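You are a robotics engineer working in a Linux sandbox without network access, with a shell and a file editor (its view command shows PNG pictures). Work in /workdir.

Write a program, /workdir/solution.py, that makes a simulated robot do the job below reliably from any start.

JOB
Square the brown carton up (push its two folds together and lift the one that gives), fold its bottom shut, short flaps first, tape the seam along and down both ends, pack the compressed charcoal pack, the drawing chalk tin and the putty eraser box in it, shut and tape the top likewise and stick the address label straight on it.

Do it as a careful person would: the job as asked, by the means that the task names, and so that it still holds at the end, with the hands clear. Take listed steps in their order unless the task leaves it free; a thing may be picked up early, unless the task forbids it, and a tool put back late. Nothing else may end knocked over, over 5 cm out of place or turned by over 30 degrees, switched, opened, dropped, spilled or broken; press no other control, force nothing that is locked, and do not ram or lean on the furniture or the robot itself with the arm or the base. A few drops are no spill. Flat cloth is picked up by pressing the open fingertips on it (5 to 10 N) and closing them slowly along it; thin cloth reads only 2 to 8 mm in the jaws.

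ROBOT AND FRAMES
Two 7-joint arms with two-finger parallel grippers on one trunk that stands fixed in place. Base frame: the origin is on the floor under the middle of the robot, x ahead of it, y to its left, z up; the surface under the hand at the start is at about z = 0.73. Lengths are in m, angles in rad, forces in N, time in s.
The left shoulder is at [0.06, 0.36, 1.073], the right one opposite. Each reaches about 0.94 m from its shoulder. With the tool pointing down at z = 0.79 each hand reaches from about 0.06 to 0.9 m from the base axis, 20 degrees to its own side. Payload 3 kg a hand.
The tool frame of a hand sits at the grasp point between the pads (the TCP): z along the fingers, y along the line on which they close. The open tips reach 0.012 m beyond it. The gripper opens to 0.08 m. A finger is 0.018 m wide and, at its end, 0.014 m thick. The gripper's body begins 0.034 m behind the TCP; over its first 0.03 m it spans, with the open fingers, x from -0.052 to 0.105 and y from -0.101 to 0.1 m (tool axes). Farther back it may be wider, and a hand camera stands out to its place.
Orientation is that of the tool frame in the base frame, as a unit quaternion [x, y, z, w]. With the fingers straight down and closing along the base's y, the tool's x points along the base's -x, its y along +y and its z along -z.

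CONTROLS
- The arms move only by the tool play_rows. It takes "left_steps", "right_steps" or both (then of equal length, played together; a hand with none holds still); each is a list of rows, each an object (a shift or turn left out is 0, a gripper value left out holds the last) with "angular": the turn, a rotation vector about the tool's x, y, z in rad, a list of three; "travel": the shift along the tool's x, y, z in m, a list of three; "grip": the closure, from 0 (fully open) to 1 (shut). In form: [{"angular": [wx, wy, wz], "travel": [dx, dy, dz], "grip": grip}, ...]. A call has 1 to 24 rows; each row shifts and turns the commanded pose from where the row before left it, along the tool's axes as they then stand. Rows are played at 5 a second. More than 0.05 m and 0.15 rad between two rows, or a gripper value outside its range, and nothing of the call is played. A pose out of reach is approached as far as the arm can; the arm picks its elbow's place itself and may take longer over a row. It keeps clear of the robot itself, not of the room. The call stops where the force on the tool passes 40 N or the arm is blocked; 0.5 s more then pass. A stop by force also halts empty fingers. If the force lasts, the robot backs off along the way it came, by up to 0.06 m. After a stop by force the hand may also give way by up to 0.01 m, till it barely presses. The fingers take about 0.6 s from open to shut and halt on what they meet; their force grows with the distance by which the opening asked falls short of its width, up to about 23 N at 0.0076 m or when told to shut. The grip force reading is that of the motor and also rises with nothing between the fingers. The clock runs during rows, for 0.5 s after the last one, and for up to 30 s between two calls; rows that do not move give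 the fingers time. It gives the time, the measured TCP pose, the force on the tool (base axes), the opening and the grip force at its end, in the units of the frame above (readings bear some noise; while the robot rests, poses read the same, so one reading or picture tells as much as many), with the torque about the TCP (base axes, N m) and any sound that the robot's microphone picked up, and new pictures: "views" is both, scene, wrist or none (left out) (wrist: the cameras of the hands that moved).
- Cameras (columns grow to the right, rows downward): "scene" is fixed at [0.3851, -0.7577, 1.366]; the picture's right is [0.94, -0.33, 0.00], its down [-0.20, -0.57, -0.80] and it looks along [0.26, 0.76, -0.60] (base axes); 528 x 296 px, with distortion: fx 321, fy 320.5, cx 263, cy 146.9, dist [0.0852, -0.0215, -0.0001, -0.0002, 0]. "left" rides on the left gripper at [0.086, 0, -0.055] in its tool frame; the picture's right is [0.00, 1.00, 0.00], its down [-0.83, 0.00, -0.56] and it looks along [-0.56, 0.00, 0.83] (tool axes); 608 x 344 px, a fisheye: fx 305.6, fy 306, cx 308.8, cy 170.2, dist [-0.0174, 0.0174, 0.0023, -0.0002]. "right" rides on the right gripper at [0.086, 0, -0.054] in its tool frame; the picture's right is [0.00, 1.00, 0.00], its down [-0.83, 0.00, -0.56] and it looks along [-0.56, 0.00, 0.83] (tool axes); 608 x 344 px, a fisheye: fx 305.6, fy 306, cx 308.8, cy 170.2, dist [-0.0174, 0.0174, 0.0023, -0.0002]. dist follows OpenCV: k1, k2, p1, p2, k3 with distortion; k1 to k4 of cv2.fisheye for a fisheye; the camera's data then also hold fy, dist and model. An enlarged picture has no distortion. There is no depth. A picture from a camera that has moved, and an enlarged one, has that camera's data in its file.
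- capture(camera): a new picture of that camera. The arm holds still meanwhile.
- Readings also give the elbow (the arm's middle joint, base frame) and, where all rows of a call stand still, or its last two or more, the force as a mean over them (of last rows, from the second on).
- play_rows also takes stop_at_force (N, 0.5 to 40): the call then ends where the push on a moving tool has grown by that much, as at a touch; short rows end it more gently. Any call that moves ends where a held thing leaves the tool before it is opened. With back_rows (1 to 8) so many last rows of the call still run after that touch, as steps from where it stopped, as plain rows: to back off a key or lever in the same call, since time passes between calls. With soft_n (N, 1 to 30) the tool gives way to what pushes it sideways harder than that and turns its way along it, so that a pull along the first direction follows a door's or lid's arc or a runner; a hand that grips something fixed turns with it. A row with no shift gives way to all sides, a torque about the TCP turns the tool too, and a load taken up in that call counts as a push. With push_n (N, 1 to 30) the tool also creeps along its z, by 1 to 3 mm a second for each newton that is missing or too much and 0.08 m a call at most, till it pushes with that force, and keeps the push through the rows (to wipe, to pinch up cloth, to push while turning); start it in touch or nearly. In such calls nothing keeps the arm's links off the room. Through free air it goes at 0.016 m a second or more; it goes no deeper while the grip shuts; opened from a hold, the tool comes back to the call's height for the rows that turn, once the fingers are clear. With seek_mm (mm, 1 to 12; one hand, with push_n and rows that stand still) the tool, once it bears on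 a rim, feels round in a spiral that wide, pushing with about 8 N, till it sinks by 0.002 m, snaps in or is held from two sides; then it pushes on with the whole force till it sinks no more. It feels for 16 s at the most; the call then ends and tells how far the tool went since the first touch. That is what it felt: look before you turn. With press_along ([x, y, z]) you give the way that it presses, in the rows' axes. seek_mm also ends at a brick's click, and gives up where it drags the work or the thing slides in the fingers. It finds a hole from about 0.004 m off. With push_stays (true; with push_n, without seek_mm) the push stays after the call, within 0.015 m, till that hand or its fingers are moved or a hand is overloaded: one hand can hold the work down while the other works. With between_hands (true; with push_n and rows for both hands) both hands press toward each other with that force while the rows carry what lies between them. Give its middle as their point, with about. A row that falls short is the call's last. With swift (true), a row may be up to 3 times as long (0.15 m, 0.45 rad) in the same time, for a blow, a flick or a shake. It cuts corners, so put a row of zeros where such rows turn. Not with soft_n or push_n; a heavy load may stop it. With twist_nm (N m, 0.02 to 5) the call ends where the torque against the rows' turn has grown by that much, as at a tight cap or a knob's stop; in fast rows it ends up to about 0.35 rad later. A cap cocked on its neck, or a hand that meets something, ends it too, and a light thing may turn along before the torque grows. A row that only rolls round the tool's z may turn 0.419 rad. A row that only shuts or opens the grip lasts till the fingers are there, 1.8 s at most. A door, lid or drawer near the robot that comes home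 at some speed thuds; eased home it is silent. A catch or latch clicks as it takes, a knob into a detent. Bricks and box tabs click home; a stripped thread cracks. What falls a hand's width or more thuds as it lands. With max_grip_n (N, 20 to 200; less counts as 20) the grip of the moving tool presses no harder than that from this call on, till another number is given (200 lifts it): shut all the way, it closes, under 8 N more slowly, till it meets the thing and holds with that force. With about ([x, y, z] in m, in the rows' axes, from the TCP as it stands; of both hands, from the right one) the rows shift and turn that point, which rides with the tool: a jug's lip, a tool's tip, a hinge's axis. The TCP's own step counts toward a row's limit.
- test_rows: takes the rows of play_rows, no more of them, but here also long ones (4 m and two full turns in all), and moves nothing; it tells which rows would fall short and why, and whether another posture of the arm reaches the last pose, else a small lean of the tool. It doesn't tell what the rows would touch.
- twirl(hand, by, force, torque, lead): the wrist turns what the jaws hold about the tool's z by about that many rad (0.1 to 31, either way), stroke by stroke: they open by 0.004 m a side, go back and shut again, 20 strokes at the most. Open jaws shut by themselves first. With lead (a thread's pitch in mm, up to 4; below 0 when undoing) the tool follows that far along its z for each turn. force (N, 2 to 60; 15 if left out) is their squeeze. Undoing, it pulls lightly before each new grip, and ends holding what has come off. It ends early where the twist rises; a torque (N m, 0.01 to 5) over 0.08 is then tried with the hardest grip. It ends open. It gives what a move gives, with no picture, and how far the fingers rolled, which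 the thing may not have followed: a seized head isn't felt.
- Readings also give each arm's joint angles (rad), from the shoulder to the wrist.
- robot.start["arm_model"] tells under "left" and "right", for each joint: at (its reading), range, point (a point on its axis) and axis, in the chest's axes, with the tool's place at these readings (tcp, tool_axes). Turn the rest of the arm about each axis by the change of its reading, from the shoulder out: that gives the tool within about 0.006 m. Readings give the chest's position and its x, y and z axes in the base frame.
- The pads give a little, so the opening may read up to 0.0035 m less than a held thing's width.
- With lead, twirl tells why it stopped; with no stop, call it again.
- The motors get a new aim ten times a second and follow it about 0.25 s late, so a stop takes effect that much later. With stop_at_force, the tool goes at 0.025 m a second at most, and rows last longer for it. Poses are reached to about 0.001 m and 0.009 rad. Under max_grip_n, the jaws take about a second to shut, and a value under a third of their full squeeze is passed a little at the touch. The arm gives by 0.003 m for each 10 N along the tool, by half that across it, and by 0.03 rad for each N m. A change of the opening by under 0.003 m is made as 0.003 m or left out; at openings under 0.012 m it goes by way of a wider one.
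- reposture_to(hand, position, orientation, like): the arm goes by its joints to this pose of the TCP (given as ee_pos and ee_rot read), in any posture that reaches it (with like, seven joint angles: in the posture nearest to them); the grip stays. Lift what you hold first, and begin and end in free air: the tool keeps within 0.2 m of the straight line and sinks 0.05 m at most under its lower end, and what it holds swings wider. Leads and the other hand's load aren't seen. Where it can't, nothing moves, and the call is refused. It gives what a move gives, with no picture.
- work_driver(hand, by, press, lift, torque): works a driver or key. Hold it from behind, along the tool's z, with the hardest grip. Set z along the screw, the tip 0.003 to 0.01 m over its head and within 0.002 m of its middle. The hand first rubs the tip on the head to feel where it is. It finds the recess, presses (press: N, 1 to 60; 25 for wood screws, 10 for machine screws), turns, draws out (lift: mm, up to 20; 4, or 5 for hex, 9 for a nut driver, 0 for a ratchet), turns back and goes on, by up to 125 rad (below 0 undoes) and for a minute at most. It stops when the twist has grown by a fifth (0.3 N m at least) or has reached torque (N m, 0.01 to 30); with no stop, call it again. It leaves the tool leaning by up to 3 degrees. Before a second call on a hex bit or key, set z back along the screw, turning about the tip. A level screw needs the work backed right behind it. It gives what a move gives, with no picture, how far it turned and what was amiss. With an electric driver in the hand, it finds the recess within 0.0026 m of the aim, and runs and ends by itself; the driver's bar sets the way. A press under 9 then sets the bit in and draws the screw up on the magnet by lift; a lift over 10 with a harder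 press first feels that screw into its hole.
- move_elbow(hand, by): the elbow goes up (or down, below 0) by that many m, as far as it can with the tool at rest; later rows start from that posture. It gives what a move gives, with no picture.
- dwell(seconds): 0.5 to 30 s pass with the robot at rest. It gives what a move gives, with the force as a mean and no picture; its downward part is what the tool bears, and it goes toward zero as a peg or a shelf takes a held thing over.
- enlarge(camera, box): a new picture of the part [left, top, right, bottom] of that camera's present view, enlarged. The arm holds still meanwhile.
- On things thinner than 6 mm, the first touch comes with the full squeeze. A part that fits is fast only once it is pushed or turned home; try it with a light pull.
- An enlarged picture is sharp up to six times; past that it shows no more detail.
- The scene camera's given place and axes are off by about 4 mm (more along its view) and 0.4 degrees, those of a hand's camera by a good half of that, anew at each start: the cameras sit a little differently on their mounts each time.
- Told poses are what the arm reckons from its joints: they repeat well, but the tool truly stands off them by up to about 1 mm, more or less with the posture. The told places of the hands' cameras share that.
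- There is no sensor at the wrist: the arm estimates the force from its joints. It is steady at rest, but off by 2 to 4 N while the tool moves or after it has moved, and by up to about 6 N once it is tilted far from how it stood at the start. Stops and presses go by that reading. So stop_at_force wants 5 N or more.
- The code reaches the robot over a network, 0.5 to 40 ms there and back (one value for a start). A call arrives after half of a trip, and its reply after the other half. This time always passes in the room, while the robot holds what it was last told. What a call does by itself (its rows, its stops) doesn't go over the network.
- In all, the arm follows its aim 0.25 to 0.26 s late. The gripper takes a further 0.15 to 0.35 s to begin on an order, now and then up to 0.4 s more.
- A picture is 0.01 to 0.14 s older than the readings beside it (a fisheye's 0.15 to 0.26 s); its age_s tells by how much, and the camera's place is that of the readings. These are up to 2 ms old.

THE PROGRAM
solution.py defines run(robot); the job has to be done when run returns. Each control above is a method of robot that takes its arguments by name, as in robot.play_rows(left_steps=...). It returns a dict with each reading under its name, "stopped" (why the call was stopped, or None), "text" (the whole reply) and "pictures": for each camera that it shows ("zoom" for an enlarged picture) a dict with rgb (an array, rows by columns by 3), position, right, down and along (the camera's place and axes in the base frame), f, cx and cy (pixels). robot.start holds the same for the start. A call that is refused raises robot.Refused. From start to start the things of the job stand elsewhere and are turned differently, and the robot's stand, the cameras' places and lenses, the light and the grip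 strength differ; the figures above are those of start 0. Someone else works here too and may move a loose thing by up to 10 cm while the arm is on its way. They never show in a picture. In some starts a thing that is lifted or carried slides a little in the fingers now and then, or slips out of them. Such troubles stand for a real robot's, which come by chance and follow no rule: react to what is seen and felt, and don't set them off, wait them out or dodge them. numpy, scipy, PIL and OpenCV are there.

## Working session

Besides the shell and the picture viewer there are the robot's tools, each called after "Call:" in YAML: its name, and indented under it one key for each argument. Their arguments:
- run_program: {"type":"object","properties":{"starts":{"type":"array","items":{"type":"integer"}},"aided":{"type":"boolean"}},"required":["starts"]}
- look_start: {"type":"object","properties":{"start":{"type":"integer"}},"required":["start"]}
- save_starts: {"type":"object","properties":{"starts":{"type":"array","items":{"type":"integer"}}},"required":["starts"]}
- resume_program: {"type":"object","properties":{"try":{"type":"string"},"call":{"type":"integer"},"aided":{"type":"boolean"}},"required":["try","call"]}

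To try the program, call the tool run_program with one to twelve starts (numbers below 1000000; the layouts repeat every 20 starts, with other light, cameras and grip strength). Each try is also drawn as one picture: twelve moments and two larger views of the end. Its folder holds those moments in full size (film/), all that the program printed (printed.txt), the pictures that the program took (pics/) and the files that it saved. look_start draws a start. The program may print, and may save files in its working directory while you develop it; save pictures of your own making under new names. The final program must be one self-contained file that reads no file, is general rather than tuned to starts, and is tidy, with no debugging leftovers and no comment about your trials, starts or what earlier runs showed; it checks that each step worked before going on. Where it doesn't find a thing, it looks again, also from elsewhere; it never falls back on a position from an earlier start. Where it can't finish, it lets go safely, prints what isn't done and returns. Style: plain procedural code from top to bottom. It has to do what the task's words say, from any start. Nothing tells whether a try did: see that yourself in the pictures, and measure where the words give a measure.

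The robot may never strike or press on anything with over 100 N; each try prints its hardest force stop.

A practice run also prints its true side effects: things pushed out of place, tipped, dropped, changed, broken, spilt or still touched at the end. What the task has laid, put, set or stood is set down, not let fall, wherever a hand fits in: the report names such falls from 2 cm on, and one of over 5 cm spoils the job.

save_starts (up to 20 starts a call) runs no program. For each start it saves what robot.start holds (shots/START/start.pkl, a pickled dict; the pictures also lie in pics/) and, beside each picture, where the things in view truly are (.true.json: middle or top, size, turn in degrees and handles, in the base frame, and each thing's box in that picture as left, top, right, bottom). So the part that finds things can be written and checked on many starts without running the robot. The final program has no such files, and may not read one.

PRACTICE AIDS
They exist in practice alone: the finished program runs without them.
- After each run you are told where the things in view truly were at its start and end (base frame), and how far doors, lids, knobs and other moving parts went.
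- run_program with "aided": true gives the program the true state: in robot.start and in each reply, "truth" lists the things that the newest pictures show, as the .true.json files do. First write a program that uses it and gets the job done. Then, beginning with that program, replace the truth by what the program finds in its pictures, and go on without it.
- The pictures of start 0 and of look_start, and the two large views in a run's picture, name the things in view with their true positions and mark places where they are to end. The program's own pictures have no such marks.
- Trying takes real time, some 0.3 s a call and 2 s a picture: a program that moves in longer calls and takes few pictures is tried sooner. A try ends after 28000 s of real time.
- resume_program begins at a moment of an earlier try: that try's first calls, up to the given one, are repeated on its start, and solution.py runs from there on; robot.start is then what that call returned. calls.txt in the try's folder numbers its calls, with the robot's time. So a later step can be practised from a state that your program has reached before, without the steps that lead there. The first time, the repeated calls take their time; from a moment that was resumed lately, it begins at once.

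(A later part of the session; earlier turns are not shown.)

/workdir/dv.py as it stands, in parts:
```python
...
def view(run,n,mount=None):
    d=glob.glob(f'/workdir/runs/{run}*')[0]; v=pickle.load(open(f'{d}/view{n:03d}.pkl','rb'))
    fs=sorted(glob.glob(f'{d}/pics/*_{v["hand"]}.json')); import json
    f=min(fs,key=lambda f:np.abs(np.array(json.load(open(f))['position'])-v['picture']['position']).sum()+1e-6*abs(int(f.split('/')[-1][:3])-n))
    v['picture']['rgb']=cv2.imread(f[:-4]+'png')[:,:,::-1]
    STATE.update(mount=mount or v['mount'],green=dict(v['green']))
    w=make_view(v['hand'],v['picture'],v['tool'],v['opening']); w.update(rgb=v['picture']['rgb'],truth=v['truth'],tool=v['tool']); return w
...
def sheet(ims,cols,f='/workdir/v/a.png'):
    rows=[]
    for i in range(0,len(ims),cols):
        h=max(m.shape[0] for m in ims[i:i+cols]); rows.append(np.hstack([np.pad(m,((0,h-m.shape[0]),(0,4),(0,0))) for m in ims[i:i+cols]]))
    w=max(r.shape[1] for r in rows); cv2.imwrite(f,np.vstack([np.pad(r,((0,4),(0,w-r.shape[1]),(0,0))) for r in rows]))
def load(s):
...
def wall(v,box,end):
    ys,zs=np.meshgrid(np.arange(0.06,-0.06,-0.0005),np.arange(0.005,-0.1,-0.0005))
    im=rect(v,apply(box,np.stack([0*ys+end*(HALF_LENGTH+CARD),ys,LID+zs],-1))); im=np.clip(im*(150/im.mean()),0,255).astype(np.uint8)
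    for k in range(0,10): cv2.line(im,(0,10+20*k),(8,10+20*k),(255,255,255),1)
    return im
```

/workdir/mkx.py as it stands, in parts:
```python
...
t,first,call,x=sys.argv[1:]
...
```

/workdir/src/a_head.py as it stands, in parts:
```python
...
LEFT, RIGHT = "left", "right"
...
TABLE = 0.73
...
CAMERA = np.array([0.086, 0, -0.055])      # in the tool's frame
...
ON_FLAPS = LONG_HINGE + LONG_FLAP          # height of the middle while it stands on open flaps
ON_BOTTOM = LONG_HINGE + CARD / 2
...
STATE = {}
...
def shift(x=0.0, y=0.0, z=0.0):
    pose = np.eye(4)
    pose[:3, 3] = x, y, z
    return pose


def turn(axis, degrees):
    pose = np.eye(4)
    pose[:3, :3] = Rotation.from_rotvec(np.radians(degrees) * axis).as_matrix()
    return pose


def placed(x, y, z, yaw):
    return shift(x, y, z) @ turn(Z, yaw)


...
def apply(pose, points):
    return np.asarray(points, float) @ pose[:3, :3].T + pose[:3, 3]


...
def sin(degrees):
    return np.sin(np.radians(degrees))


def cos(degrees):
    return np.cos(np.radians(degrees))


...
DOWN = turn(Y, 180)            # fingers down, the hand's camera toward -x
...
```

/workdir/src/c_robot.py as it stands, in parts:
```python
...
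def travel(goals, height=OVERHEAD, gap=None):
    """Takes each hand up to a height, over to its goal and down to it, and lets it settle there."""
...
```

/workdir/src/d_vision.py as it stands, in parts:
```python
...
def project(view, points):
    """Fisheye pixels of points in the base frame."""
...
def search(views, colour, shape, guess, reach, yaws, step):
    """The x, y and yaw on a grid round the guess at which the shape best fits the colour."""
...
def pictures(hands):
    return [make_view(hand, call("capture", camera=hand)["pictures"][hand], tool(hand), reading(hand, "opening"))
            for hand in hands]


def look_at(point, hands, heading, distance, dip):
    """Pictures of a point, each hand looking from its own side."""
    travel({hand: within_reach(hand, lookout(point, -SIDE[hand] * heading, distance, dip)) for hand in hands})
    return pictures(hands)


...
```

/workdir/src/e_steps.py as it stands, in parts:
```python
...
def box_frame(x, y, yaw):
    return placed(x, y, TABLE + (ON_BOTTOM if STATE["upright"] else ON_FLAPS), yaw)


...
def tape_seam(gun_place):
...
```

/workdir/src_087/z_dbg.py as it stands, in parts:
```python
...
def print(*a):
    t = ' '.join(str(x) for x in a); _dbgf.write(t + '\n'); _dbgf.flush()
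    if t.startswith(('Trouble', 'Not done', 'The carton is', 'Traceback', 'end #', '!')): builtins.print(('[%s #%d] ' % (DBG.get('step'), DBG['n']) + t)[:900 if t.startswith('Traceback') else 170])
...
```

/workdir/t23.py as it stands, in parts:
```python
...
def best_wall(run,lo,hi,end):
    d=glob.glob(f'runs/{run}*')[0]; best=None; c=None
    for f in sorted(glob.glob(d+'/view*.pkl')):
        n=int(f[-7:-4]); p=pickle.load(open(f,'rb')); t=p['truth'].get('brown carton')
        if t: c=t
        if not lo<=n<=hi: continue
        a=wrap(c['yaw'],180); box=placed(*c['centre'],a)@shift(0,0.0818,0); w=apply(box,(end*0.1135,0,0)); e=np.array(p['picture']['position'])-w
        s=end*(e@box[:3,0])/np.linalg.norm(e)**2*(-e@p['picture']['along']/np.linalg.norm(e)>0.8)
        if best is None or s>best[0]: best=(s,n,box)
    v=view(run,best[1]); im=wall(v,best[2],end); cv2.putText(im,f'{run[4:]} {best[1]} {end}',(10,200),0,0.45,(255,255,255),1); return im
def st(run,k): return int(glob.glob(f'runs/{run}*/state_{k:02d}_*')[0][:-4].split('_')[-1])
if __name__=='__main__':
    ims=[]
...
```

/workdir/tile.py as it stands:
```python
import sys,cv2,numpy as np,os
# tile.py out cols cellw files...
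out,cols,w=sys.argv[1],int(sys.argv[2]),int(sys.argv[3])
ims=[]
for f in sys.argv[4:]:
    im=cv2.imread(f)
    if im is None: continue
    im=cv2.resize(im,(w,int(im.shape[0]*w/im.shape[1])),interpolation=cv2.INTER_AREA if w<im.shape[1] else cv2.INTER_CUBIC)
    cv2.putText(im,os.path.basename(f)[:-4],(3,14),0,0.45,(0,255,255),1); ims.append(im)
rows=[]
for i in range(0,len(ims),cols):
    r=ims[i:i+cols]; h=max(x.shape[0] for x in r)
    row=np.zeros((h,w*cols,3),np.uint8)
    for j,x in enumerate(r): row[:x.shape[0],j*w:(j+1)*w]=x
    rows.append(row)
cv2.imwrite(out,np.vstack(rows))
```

View /workdir/v/a.png

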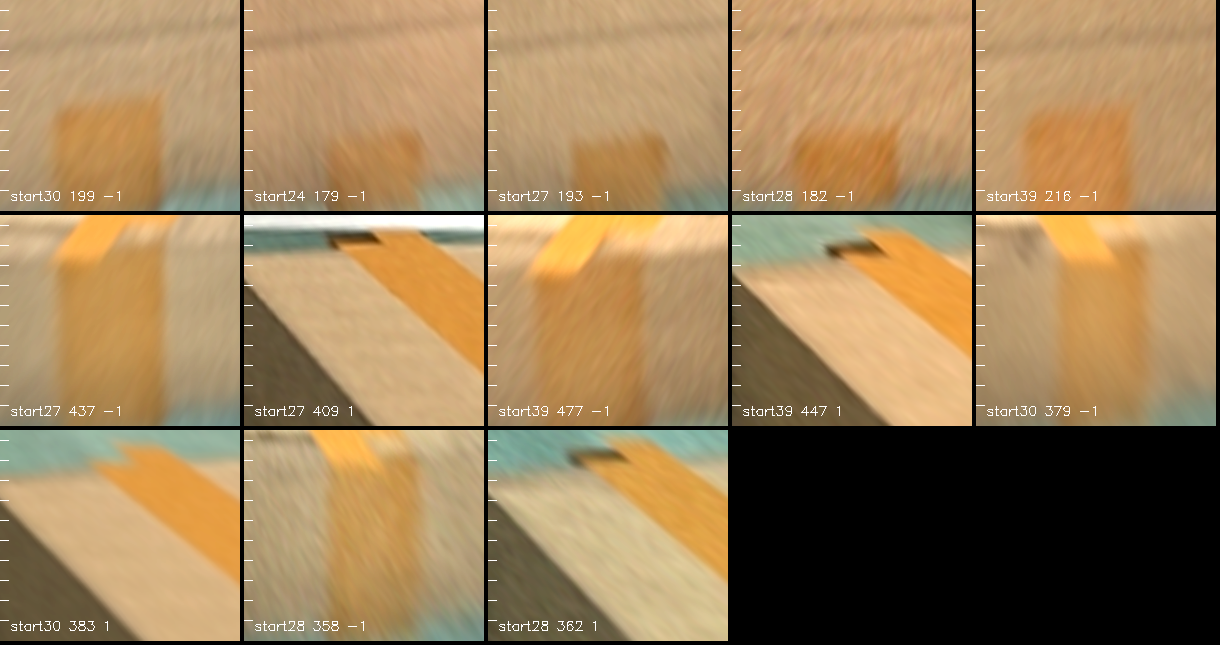

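```bash
cd /workdir; cat > t24.py <<'E'
exec(open('dv.py').read())
import re
def st(run,k): return int(glob.glob(f'runs/{run}*/state_{k:02d}_*')[0][:-4].split('_')[-1])
def near_wall(run,k):
    d=glob.glob(f'runs/{run}*')[0]; n=st(run,k); S_=pickle.load(open(glob.glob(f'{d}/state_{k:02d}_*')[0],'rb'))
    ns=[m for m in sorted(int(f[-7:-4]) for f in glob.glob(d+'/view*.pkl')) if m<=n][-2:]
    box=placed(*S_['carton'][:2],TABLE+(ON_BOTTOM if S_['upright'] else ON_FLAPS),S_['carton'][2])
    im=np.mean([wall(view(run,m),box,-1) for m in ns],axis=0).astype(np.uint8)[:,40:200].copy()
    for j in range(10): cv2.line(im,(0,10+20*j),(8,10+20*j),(255,255,255),1)
    cv2.putText(im,f'{run[:3]}_{run[9:]} {k}',(12,14),0,0.45,(255,255,255),1); return im
if __name__=='__main__':
    ims=[]
    runs=sys.argv[1:]
    for k in (8,10,16):
        for run in runs:
            try: ims.append(near_wall(run,k))
            except Exception as e: ims.append(np.zeros((210,160,3),np.uint8))
    sheet(ims,len(runs))
E
python3 t24.py 084_start30 084_start24 087_start27 084_start28 087_start39 087_start22 087_start23 087_start32 087_start37
```

```text
(no output)
```

View /workdir/v/a.png

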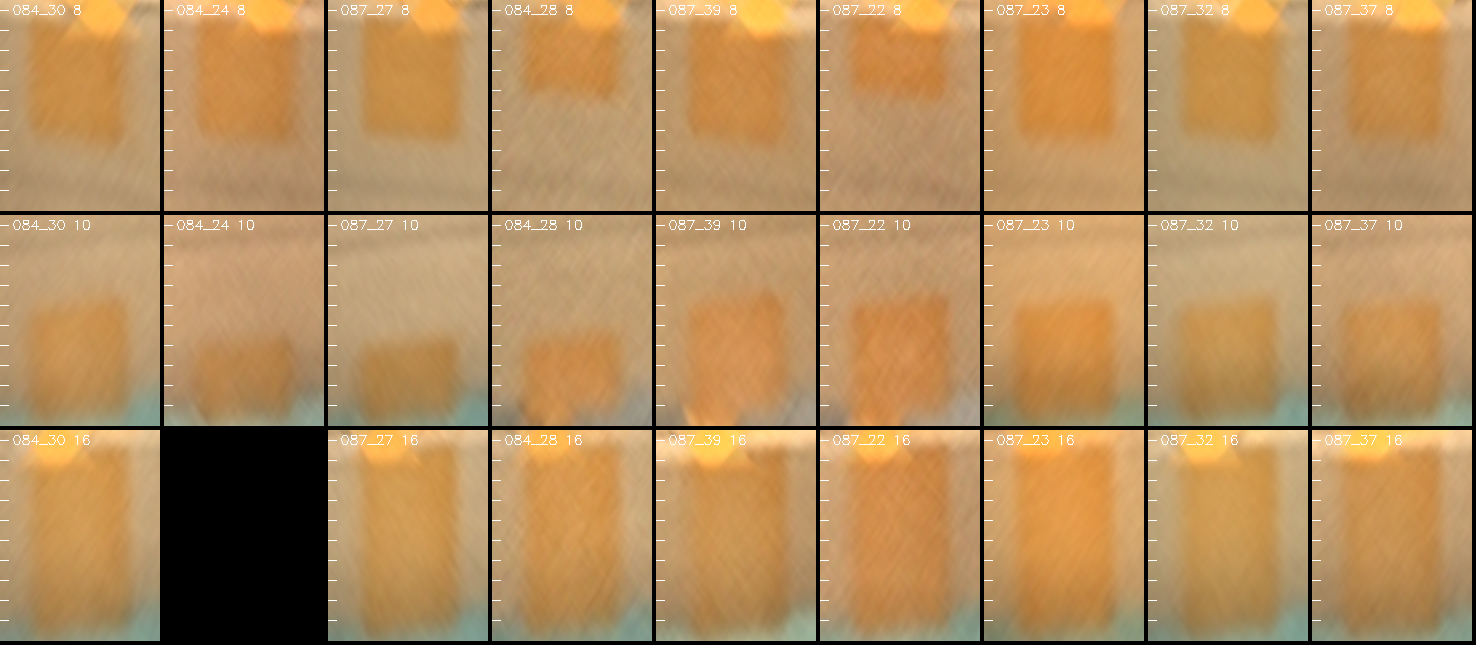

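```bash
cd /workdir; for r in 084_start30 084_start24 087_start27 084_start28 087_start39 087_start22 087_start23 087_start32 087_start37; do echo -n "$r lid-steps: "; awk '/press_on_lid/{n++; next} n{printf "%d ",n; n=0}' runs/$r/log.txt; echo; done; cat > x.py <<'E'
def experiment():
    p=np.array([0.95,-0.246,0.87])
    eye=placed(*p,-12) @ shift(-0.36*cos(25),0,0.36*sin(25))
    travel({RIGHT: eye @ turn(Y, 25-64+12) @ DOWN @ shift(*-CAMERA)})
    v=pictures([RIGHT])[0]; u=project(v,p)
    call('enlarge',camera=RIGHT,box=[int(u[0]-140),int(u[1]-120),int(u[0]+140),int(u[1]+120)])
    call('enlarge',camera=RIGHT,box=[int(u[0]-130),int(u[1]-115),int(u[0]),int(u[1]+15)])
    call('enlarge',camera=RIGHT,box=[int(u[0]),int(u[1]-115),int(u[0]+130),int(u[1]+15)])
E
python3 mkx.py 091_start52 16 382 x.py
```

```text
084_start30 lid-steps: 4 4 
084_start24 lid-steps: 8 
087_start27 lid-steps: 7 7 
084_start28 lid-steps: 8 5 
087_start39 lid-steps: 3 5 
087_start22 lid-steps: 6 6 
087_start23 lid-steps: 5 8 
087_start32 lid-steps: 3 6 
087_start37 lid-steps: 5 6 
```

Call:
resume_program:
  try: "091_start52"
  call: 382

```text
start 52: the program ran to its end; ended at 711 s after 5 calls; force stops 0; side effects: none; picture: runs/094_start52/film.png
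truly, at the start (base frame, m): brown carton middle [0.537, -0.163, 0.732], turned -90.0 degrees; compressed charcoal pack middle [0.551, 0.132, 0.76], turned -88.0 degrees; brown carton inside top [0.498, -0.163, 0.813], turned -90.0 degrees; drawing chalk tin middle [0.461, 0.143, 0.759], turned -88.0 degrees; putty eraser box middle [0.475, 0.029, 0.765], turned 2.0 degrees; address label middle [0.655, 0.07, 0.805], turned -87.0 degrees; brown carton back wall middle [0.538, -0.323, 0.741], turned to 178.0 degrees (shut 90.0, open 0.0); brown carton back bottom flap middle [0.451, -0.323, 0.741], turned to 0.0 degrees (shut 90.0, open 0.0); brown carton left wall middle [0.537, -0.133, 0.738], turned to 2.0 degrees (shut 90.0, open 0.0); brown carton front bottom flap middle [0.451, -0.163, 0.732], turned to 0.0 degrees (shut 90.0, open 0.0); brown carton left bottom flap middle [0.455, -0.133, 0.738], turned to 0.0 degrees (shut 90.0, open 0.0); brown carton right wall middle [0.538, -0.353, 0.735], turned to 2.0 degrees (shut 90.0, open 0.0); brown carton right bottom flap middle [0.455, -0.353, 0.735], turned to -0.0 degrees (shut 90.0, open 0.0); brown carton back top flap middle [0.624, -0.323, 0.741], turned to 0.0 degrees (shut 90.0, open 0.0); brown carton front top flap middle [0.623, -0.163, 0.732], turned to 0.0 degrees (shut 90.0, open 0.0); brown carton left top flap middle [0.619, -0.133, 0.738], turned to 0.0 degrees (shut 90.0, open 0.0)
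truly, at the end (base frame, m): brown carton middle [0.626, -0.301, 0.777], turned -179.0 degrees; brown carton inside top [0.625, -0.22, 0.738], turned -179.0 degrees; address label middle [0.656, 0.07, 0.805], turned -87.0 degrees; brown carton left top flap middle [0.693, -0.22, 0.818], turned to 91.5 degrees (shut 90.0, open 0.0); brown carton back top flap middle [0.618, -0.179, 0.823], turned to 90.3 degrees (shut 90.0, open 0.0); brown carton front top flap middle [0.626, -0.261, 0.823], turned to 90.3 degrees (shut 90.0, open 0.0); brown carton left wall middle [0.734, -0.218, 0.777], turned to 87.6 degrees (shut 90.0, open 0.0); brown carton right top flap middle [0.551, -0.219, 0.818], turned to 91.1 degrees (shut 90.0, open 0.0); brown carton back wall middle [0.618, -0.138, 0.777], turned to 92.4 degrees (shut 90.0, open 0.0); leaflet middle [0.95, -0.246, 0.863], turned -102.0 degrees; brown carton right wall middle [0.51, -0.221, 0.777], turned to 87.6 degrees (shut 90.0, open 0.0); label feeder middle [0.681, 0.071, 0.767], turned -87.0 degrees; order board middle [0.508, 0.1, 0.746], turned -88.0 degrees; red tape gun middle [0.587, -0.536, 0.759], turned 2.0 degrees
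truly, parts that move: brown carton back wall turns from 90 (shut) to 0 (open) degrees: 178 at the start, 92.4 to 178 on the way, 92.4 at the end; brown carton back bottom flap turns from 90 (shut) to 0 (open) degrees: 0 at the start, 0 to 0 on the way, 0 at the end; brown carton left wall turns from 90 (shut) to 0 (open) degrees: 2 at the start, 2 to 87.6 on the way, 87.6 at the end; brown carton front bottom flap turns from 90 (shut) to 0 (open) degrees: 0 at the start, 0 to 0 on the way, 0 at the end; brown carton left bottom flap turns from 90 (shut) to 0 (open) degrees: 0 at the start, 0 to 0 on the way, 0 at the end; brown carton right wall turns from 90 (shut) to 0 (open) degrees: 2 at the start, 2 to 87.6 on the way, 87.6 at the end; brown carton right bottom flap turns from 90 (shut) to 0 (open) degrees: -0 at the start, -0 to -0 on the way, -0 at the end; brown carton back top flap turns from 90 (shut) to 0 (open) degrees: 0 at the start, 0 to 90.3 on the way, 90.3 at the end
   #385 experiment:1637 1.85 times; it has an f, cx and cy of its own
   #386 experiment:1638 4.22 times; it has an f, cx and cy of its own
   #387 experiment:1639 4.22 times; it has an f, cx and cy of its own
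end #387 t711 cpu 1
```

```bash
cd /workdir; r=$(ls -d runs/* | tail -1); python3 - <<E
import cv2,glob,numpy as np
ims=[cv2.resize(cv2.imread(f),(520,520),interpolation=cv2.INTER_AREA)[::-1,::-1] for f in sorted(glob.glob('$r/pics/*zoom*.png'))]
cv2.imwrite('v/a.png',np.hstack(ims))
E
```

```text
(no output)
```

View /workdir/v/a.png

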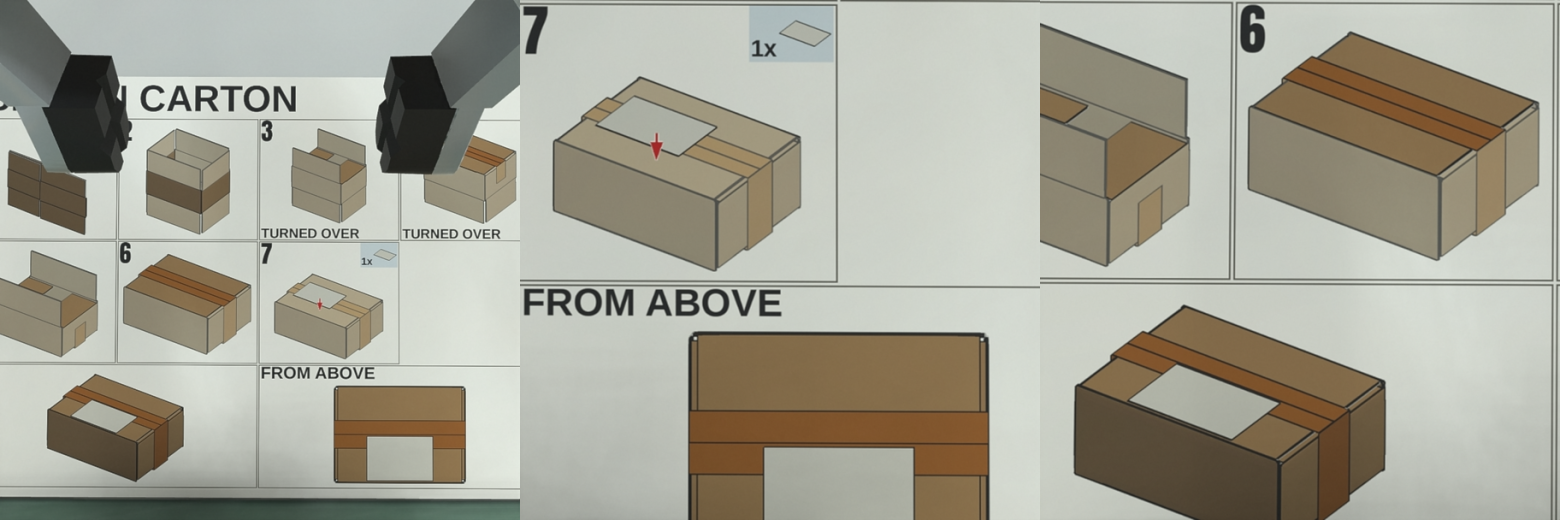

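```bash
cd /workdir; cat > t25.py <<'E'
exec(open('dv.py').read())
import re
def inhand(v):
    t=v['truth'].get('red tape gun'); 
    return t and np.round(1000*apply(np.linalg.inv(v['tool']),t['centre']),1)
for run in sys.argv[1:]:
    L=open(f'runs/{run}/log.txt').read().split('\n'); D=open(f'runs/{run}/dbg.txt').read()
    caps=[int(l.split()[0]) for l in L if 'handle_in_view' in l]
    i=0
    while i<len(L):
        if 'press_on_lid' in L[i]:
            j=i
            while 'press_on_lid' in L[j]: j+=1
            n0=int(L[i].split()[0]); a,b=[c for c in caps if c<n0][-2:]
            va,vb=(pickle.load(open(f'runs/{run}/view{k:03d}.pkl','rb')) for k in (a,b))
            F=[eval(re.search(r'F(\[[^]]*\])',l).group(1))[2] for l in L[i-1:j]]
            print(run[4:],a,b,'n',j-i,'seat',inhand(va),'far',inhand(vb),'Fz',F)
            i=j
        i+=1
E
python3 t25.py 084_start30 084_start24 087_start27 084_start28 087_start39 087_start22 087_start23 087_start32 087_start37
```

```text
start30 146 149 n 4 seat [-37.8  17.2  -1.2] far [-39.1  16.6  -1.6] Fz [-3.4, -2.5, -1.0, 0.8, 4.7]
start30 346 350 n 4 seat [-37.3  17.5  -0.7] far [-38.4  16.   -1.3] Fz [-3.6, -4.2, -4.3, -2.1, 2.5]
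start24 125 129 n 8 seat [-36.1  17.3  -0.3] far [-35.9  17.7  -0.4] Fz [-5.1, -6.1, -5.5, -5.9, -6.2, -5.7, -4.8, -0.4, 4.1]
start27 141 145 n 7 seat [-36.8  17.5  -0.7] far [-36.9  17.5  -0. ] Fz [-4.4, -3.7, -3.1, -3.5, -3.2, -2.2, 0.8, 3.0]
start27 367 371 n 7 seat [-38.   17.9  -0.7] far [-38.4  16.7  -1.1] Fz [-4.2, -3.6, -4.0, -3.9, -3.6, -2.3, 0.6, 4.9]
start28 128 132 n 8 seat [-37.6  16.7  -0.9] far [-38.5  17.   -1.2] Fz [-3.0, -2.9, -3.0, -3.2, -3.4, -3.4, -2.4, 2.1, 7.4]
start28 323 327 n 5 seat [-38.2  17.2  -0.6] far [-38.4  17.6  -1. ] Fz [-3.4, -2.7, -2.6, -2.5, -1.2, 3.2]
start39 140 144 n 3 seat [-39.2  17.7  -1.7] far [-40.   16.7  -0.3] Fz [-4.7, -3.9, -1.0, 3.6]
start39 407 412 n 5 seat [-38.1  17.4  -1.5] far [-38.6  16.6  -0.9] Fz [-5.0, -4.7, -4.2, -4.2, -2.5, 1.2]
start22 137 141 n 6 seat [-39.6  16.   -0.4] far [-39.7  17.1   1.2] Fz [-3.8, -4.1, -4.0, -3.4, -2.6, -1.2, 3.3]
start22 335 339 n 6 seat [-38.7  16.9  -0.5] far [-40.8  17.6  -1.4] Fz [-1.9, -2.8, -2.5, -2.4, -2.1, 1.5, 5.0]
start23 139 143 n 5 seat [-39.7  18.7  -1.7] far [-37.8  17.3  -0.7] Fz [-2.7, -2.4, -2.6, -2.5, 1.5, 5.1]
start23 356 360 n 8 seat [-38.9  18.2  -0.8] far [-36.9  17.1   0.4] Fz [-3.3, -3.9, -3.1, -3.9, -3.5, -3.4, -3.0, 2.1, 5.6]
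start32 141 145 n 3 seat [-39.5  18.   -1.6] far [-38.2  16.9  -0.6] Fz [-4.1, -2.7, -1.3, 2.4]
start32 360 364 n 6 seat [-38.6  18.   -0.4] far [-38.5  17.3   0.4] Fz [-5.4, -5.3, -4.8, -4.7, -4.0, -0.1, 3.5]
start37 141 145 n 5 seat [-36.9  17.2  -1. ] far [-37.2  17.    0.5] Fz [-8.0, -6.7, -6.5, -6.2, -3.6, 0.9]
start37 360 364 n 6 seat [-37.5  17.3  -0.7] far [-36.9  17.5   0.7] Fz [-6.1, -5.7, -5.7, -5.4, -5.3, -1.9, 1.5]
```

```bash
cd /workdir; cat > x.py <<'E'
def experiment():
    global TAPE_END
    TAPE_END=0.058
    STATE.update(opened=True)
    tape_seam("gun's own")
    box=box_frame(*STATE['carton'])
    v=look_at(apply(box,(0.1135,0,0.02)),[RIGHT],108,0.27,35)[0]; u=project(v,apply(box,(0.1135,0,0.0)))
    call('enlarge',camera=RIGHT,box=[int(u[0]-90),int(u[1]-90),int(u[0]+90),int(u[1]+90)])
E
python3 mkx.py 091_start52 15 333 x.py
```

```text
(no output)
```

Call:
resume_program:
  try: "091_start52"
  call: 333
  aided: true

```text
start 52: the program ran to its end; ended at 710 s after 52 calls; force stops 0; side effects: none; picture: runs/095_start52/film.png
truly, at the start (base frame, m): brown carton middle [0.537, -0.163, 0.732], turned -90.0 degrees; compressed charcoal pack middle [0.551, 0.132, 0.76], turned -88.0 degrees; brown carton inside top [0.498, -0.163, 0.813], turned -90.0 degrees; drawing chalk tin middle [0.461, 0.143, 0.759], turned -88.0 degrees; putty eraser box middle [0.475, 0.029, 0.765], turned 2.0 degrees; address label middle [0.655, 0.07, 0.805], turned -87.0 degrees; brown carton back wall middle [0.538, -0.323, 0.741], turned to 178.0 degrees (shut 90.0, open 0.0); brown carton back bottom flap middle [0.451, -0.323, 0.741], turned to 0.0 degrees (shut 90.0, open 0.0); brown carton left wall middle [0.537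, -0.133, 0.738], turned to 2.0 degrees (shut 90.0, open 0.0); brown carton front bottom flap middle [0.451, -0.163, 0.732], turned to 0.0 degrees (shut 90.0, open 0.0); brown carton left bottom flap middle [0.455, -0.133, 0.738], turned to 0.0 degrees (shut 90.0, open 0.0); brown carton right wall middle [0.538, -0.353, 0.735], turned to 2.0 degrees (shut 90.0, open 0.0); brown carton right bottom flap middle [0.455, -0.353, 0.735], turned to -0.0 degrees (shut 90.0, open 0.0); brown carton back top flap middle [0.624, -0.323, 0.741], turned to 0.0 degrees (shut 90.0, open 0.0); brown carton front top flap middle [0.623, -0.163, 0.732], turned to 0.0 degrees (shut 90.0, open 0.0); brown carton left top flap middle [0.619, -0.133, 0.738], turned to 0.0 degrees (shut 90.0, open 0.0)
truly, at the end (base frame, m): brown carton middle [0.625, -0.302, 0.777], turned -179.0 degrees; address label middle [0.656, 0.07, 0.805], turned -87.0 degrees; brown carton left top flap middle [0.693, -0.221, 0.818], turned to 91.5 degrees (shut 90.0, open 0.0); brown carton front top flap middle [0.625, -0.261, 0.823], turned to 90.3 degrees (shut 90.0, open 0.0); brown carton left wall middle [0.733, -0.219, 0.777], turned to 87.6 degrees (shut 90.0, open 0.0); leaflet middle [0.95, -0.246, 0.863], turned -102.0 degrees; brown carton back top flap middle [0.618, -0.179, 0.823], turned to 90.3 degrees (shut 90.0, open 0.0); brown carton left bottom flap middle [0.693, -0.221, 0.735], turned to 89.7 degrees (shut 90.0, open 0.0); brown carton front bottom flap middle [0.625, -0.261, 0.732], turned to 90.0 degrees (shut 90.0, open 0.0); brown carton right top flap middle [0.55, -0.219, 0.818], turned to 91.1 degrees (shut 90.0, open 0.0); brown carton back wall middle [0.617, -0.138, 0.777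], turned to 92.4 degrees (shut 90.0, open 0.0); red tape gun middle [0.588, -0.535, 0.759], turned 2.0 degrees; brown carton right wall middle [0.51, -0.221, 0.777], turned to 87.6 degrees (shut 90.0, open 0.0); order board middle [0.508, 0.1, 0.746], turned -88.0 degrees; label feeder middle [0.681, 0.071, 0.767], turned -87.0 degrees
truly, parts that move: brown carton back wall turns from 90 (shut) to 0 (open) degrees: 178 at the start, 45 to 178 on the way, 92.4 at the end; brown carton back bottom flap turns from 90 (shut) to 0 (open) degrees: 0 at the start, -2.4 to 90.3 on the way, 90 at the end; brown carton left wall turns from 90 (shut) to 0 (open) degrees: 2 at the start, 2 to 135 on the way, 87.6 at the end; brown carton front bottom flap turns from 90 (shut) to 0 (open) degrees: 0 at the start, -0.2 to 90.3 on the way, 90 at the end; brown carton left bottom flap turns from 90 (shut) to 0 (open) degrees: 0 at the start, 0 to 149.7 on the way, 89.7 at the end; brown carton right wall turns from 90 (shut) to 0 (open) degrees: 2 at the start, 2 to 135 on the way, 87.6 at the end; brown carton right bottom flap turns from 90 (shut) to 0 (open) degrees: -0 at the start, -0 to 150 on the way, 89.7 at the end; brown carton back top flap turns from 90 (shut) to 0 (open) degrees: 0 at the start, -85.7 to 90.3 on the way, 90.3 at the end
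  fit 335 brown upri q0.94 (0.620 -0.220 0.4) [93 53 54 88 88] err -0.5 -0.0 0.4 bbf=90 btf=53 fbf=90 ftf=53 ltf=92 rbf=90 rtf=91
SHARES [np.float64(0.0), np.float64(0.0)]
  fit 340 red gun_ q1.00 (0.599 -0.720 0.4) err 1.6 1.6 0.4 
  fit 344 red gun_ q1.00 (0.600 -0.719 0.6) 
SEATED 0.04616826810405437 0.0219
   #353 roll:1159 heard: rip
PRESS 0.118 5.5 0.0221 33.6
   #354 roll:1159 heard: snap, rip, rip
   #360 roll:1159 heard: rip
   #362 run_gun:1215 heard: rip
   #364 roll:1159 heard: rip, rip, rip
   #365 roll:1159 heard: rip
   #366 roll:1159 heard: rip
PRESS -0.118 5.7 0.0221 33.2
   #367 roll:1159 heard: rip, snap, rip
   #369 roll:1159 heard: snap
  fit 381 brown upri q0.95 (0.621 -0.220 0.4) [92 89 87 90 90] err -0.2 0.0 -0.6 bbf=90 btf=90 ftf=90 ltf=92 rbf=90 rtf=91
SHARES [np.float64(1.0), np.float64(1.0)]
   #385 experiment:1639 2.97 times; it has an f, cx and cy of its own
end #385 t710 cpu 2
```

```bash
cd /workdir; r=$(ls -d runs/* | tail -1); python3 tile.py v/a.png 3 440 $(ls $r/pics/*.png | grep -v scene | tail -4 | sed -n '1p;3,4p')
```

```text
(no output)
```

View /workdir/v/a.png

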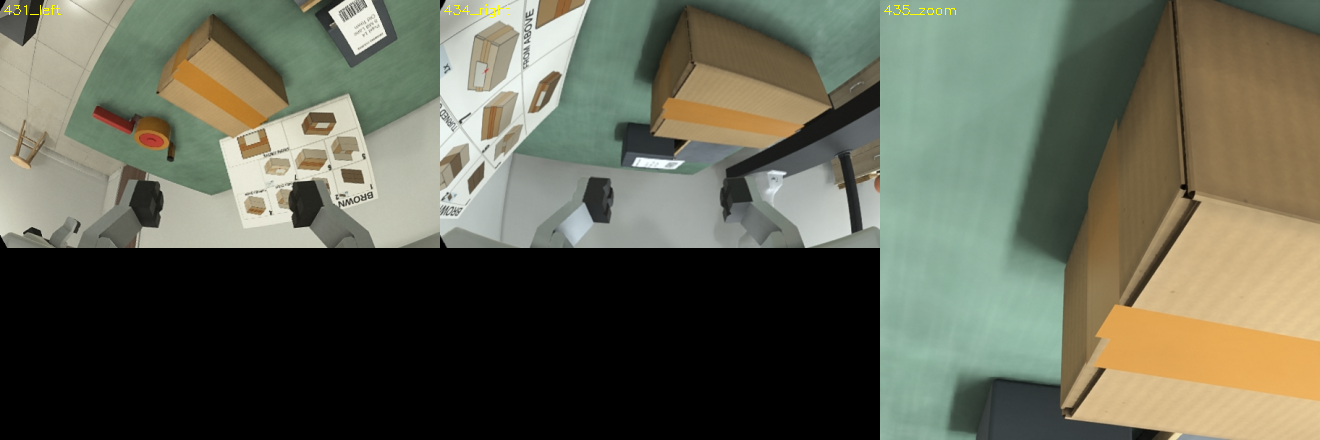

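```bash
cd /workdir && ls && wc -l src/* && cat mk.py
```

```text
cam.py
dv.py
e1.py
e_label.py
ed.py
fl.sh
kin.py
lg
lib0.py
mk.py
mkx.py
p.py
pics
pr.sh
runs
shots
solution.py
src
src_075
src_087
start0
t1.py
t10.py
t11.py
t12.py
t13.py
t14.py
t15.py
t16.py
t17.py
t18.py
t19.py
t2.py
t20.py
t21.py
t22.py
t23.py
t24.py
t25.py
t3.py
t4.py
t5.py
t6.py
t7.py
t8.py
t9.py
tile.py
v
x.py
  234 src/a_head.py
   92 src/b_shapes.py
  169 src/c_robot.py
  281 src/d_vision.py
  767 src/e_steps.py
   78 src/z_dbg.py
 1621 total
#!/usr/bin/env python3
# mk.py final | mk.py [last] | mk.py resume <try> <first> [last]
import sys,glob,base64
src=''.join(open(f'/workdir/src/{f}.py').read() for f in ('a_head','b_shapes','c_robot','d_vision','e_steps'))
a=sys.argv[1:]
if a[:1]==['final']: src=''.join(l for l in src.splitlines(True) if not l.rstrip().endswith('# dbg'))
if a[:1]!=['final']:
    first,last,call,res=0,99,0,None
    if a[:1]==['resume']:
        first=int(a[2]); f=glob.glob(f'/workdir/runs/{a[1]}*/state_{first:02d}_*.pkl'); assert len(f)==1,f; f=f[0]
        call=int(f[:-4].split('_')[-1]); res=base64.b64encode(open(f,'rb').read()).decode(); last=int(a[3]) if a[3:] else 99
        print('resume',f.split('/')[-2],'call',call)
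    elif a: last=int(a[0])
    src+=f'\n\nFIRST,LAST,FIRST_CALL,RESYNC,RESUME={first},{last},{call},False,{res!r}\n'+open('/workdir/src/z_dbg.py').read()
open('/workdir/solution.py','w').write(src); compile(src,'solution.py','exec')
```

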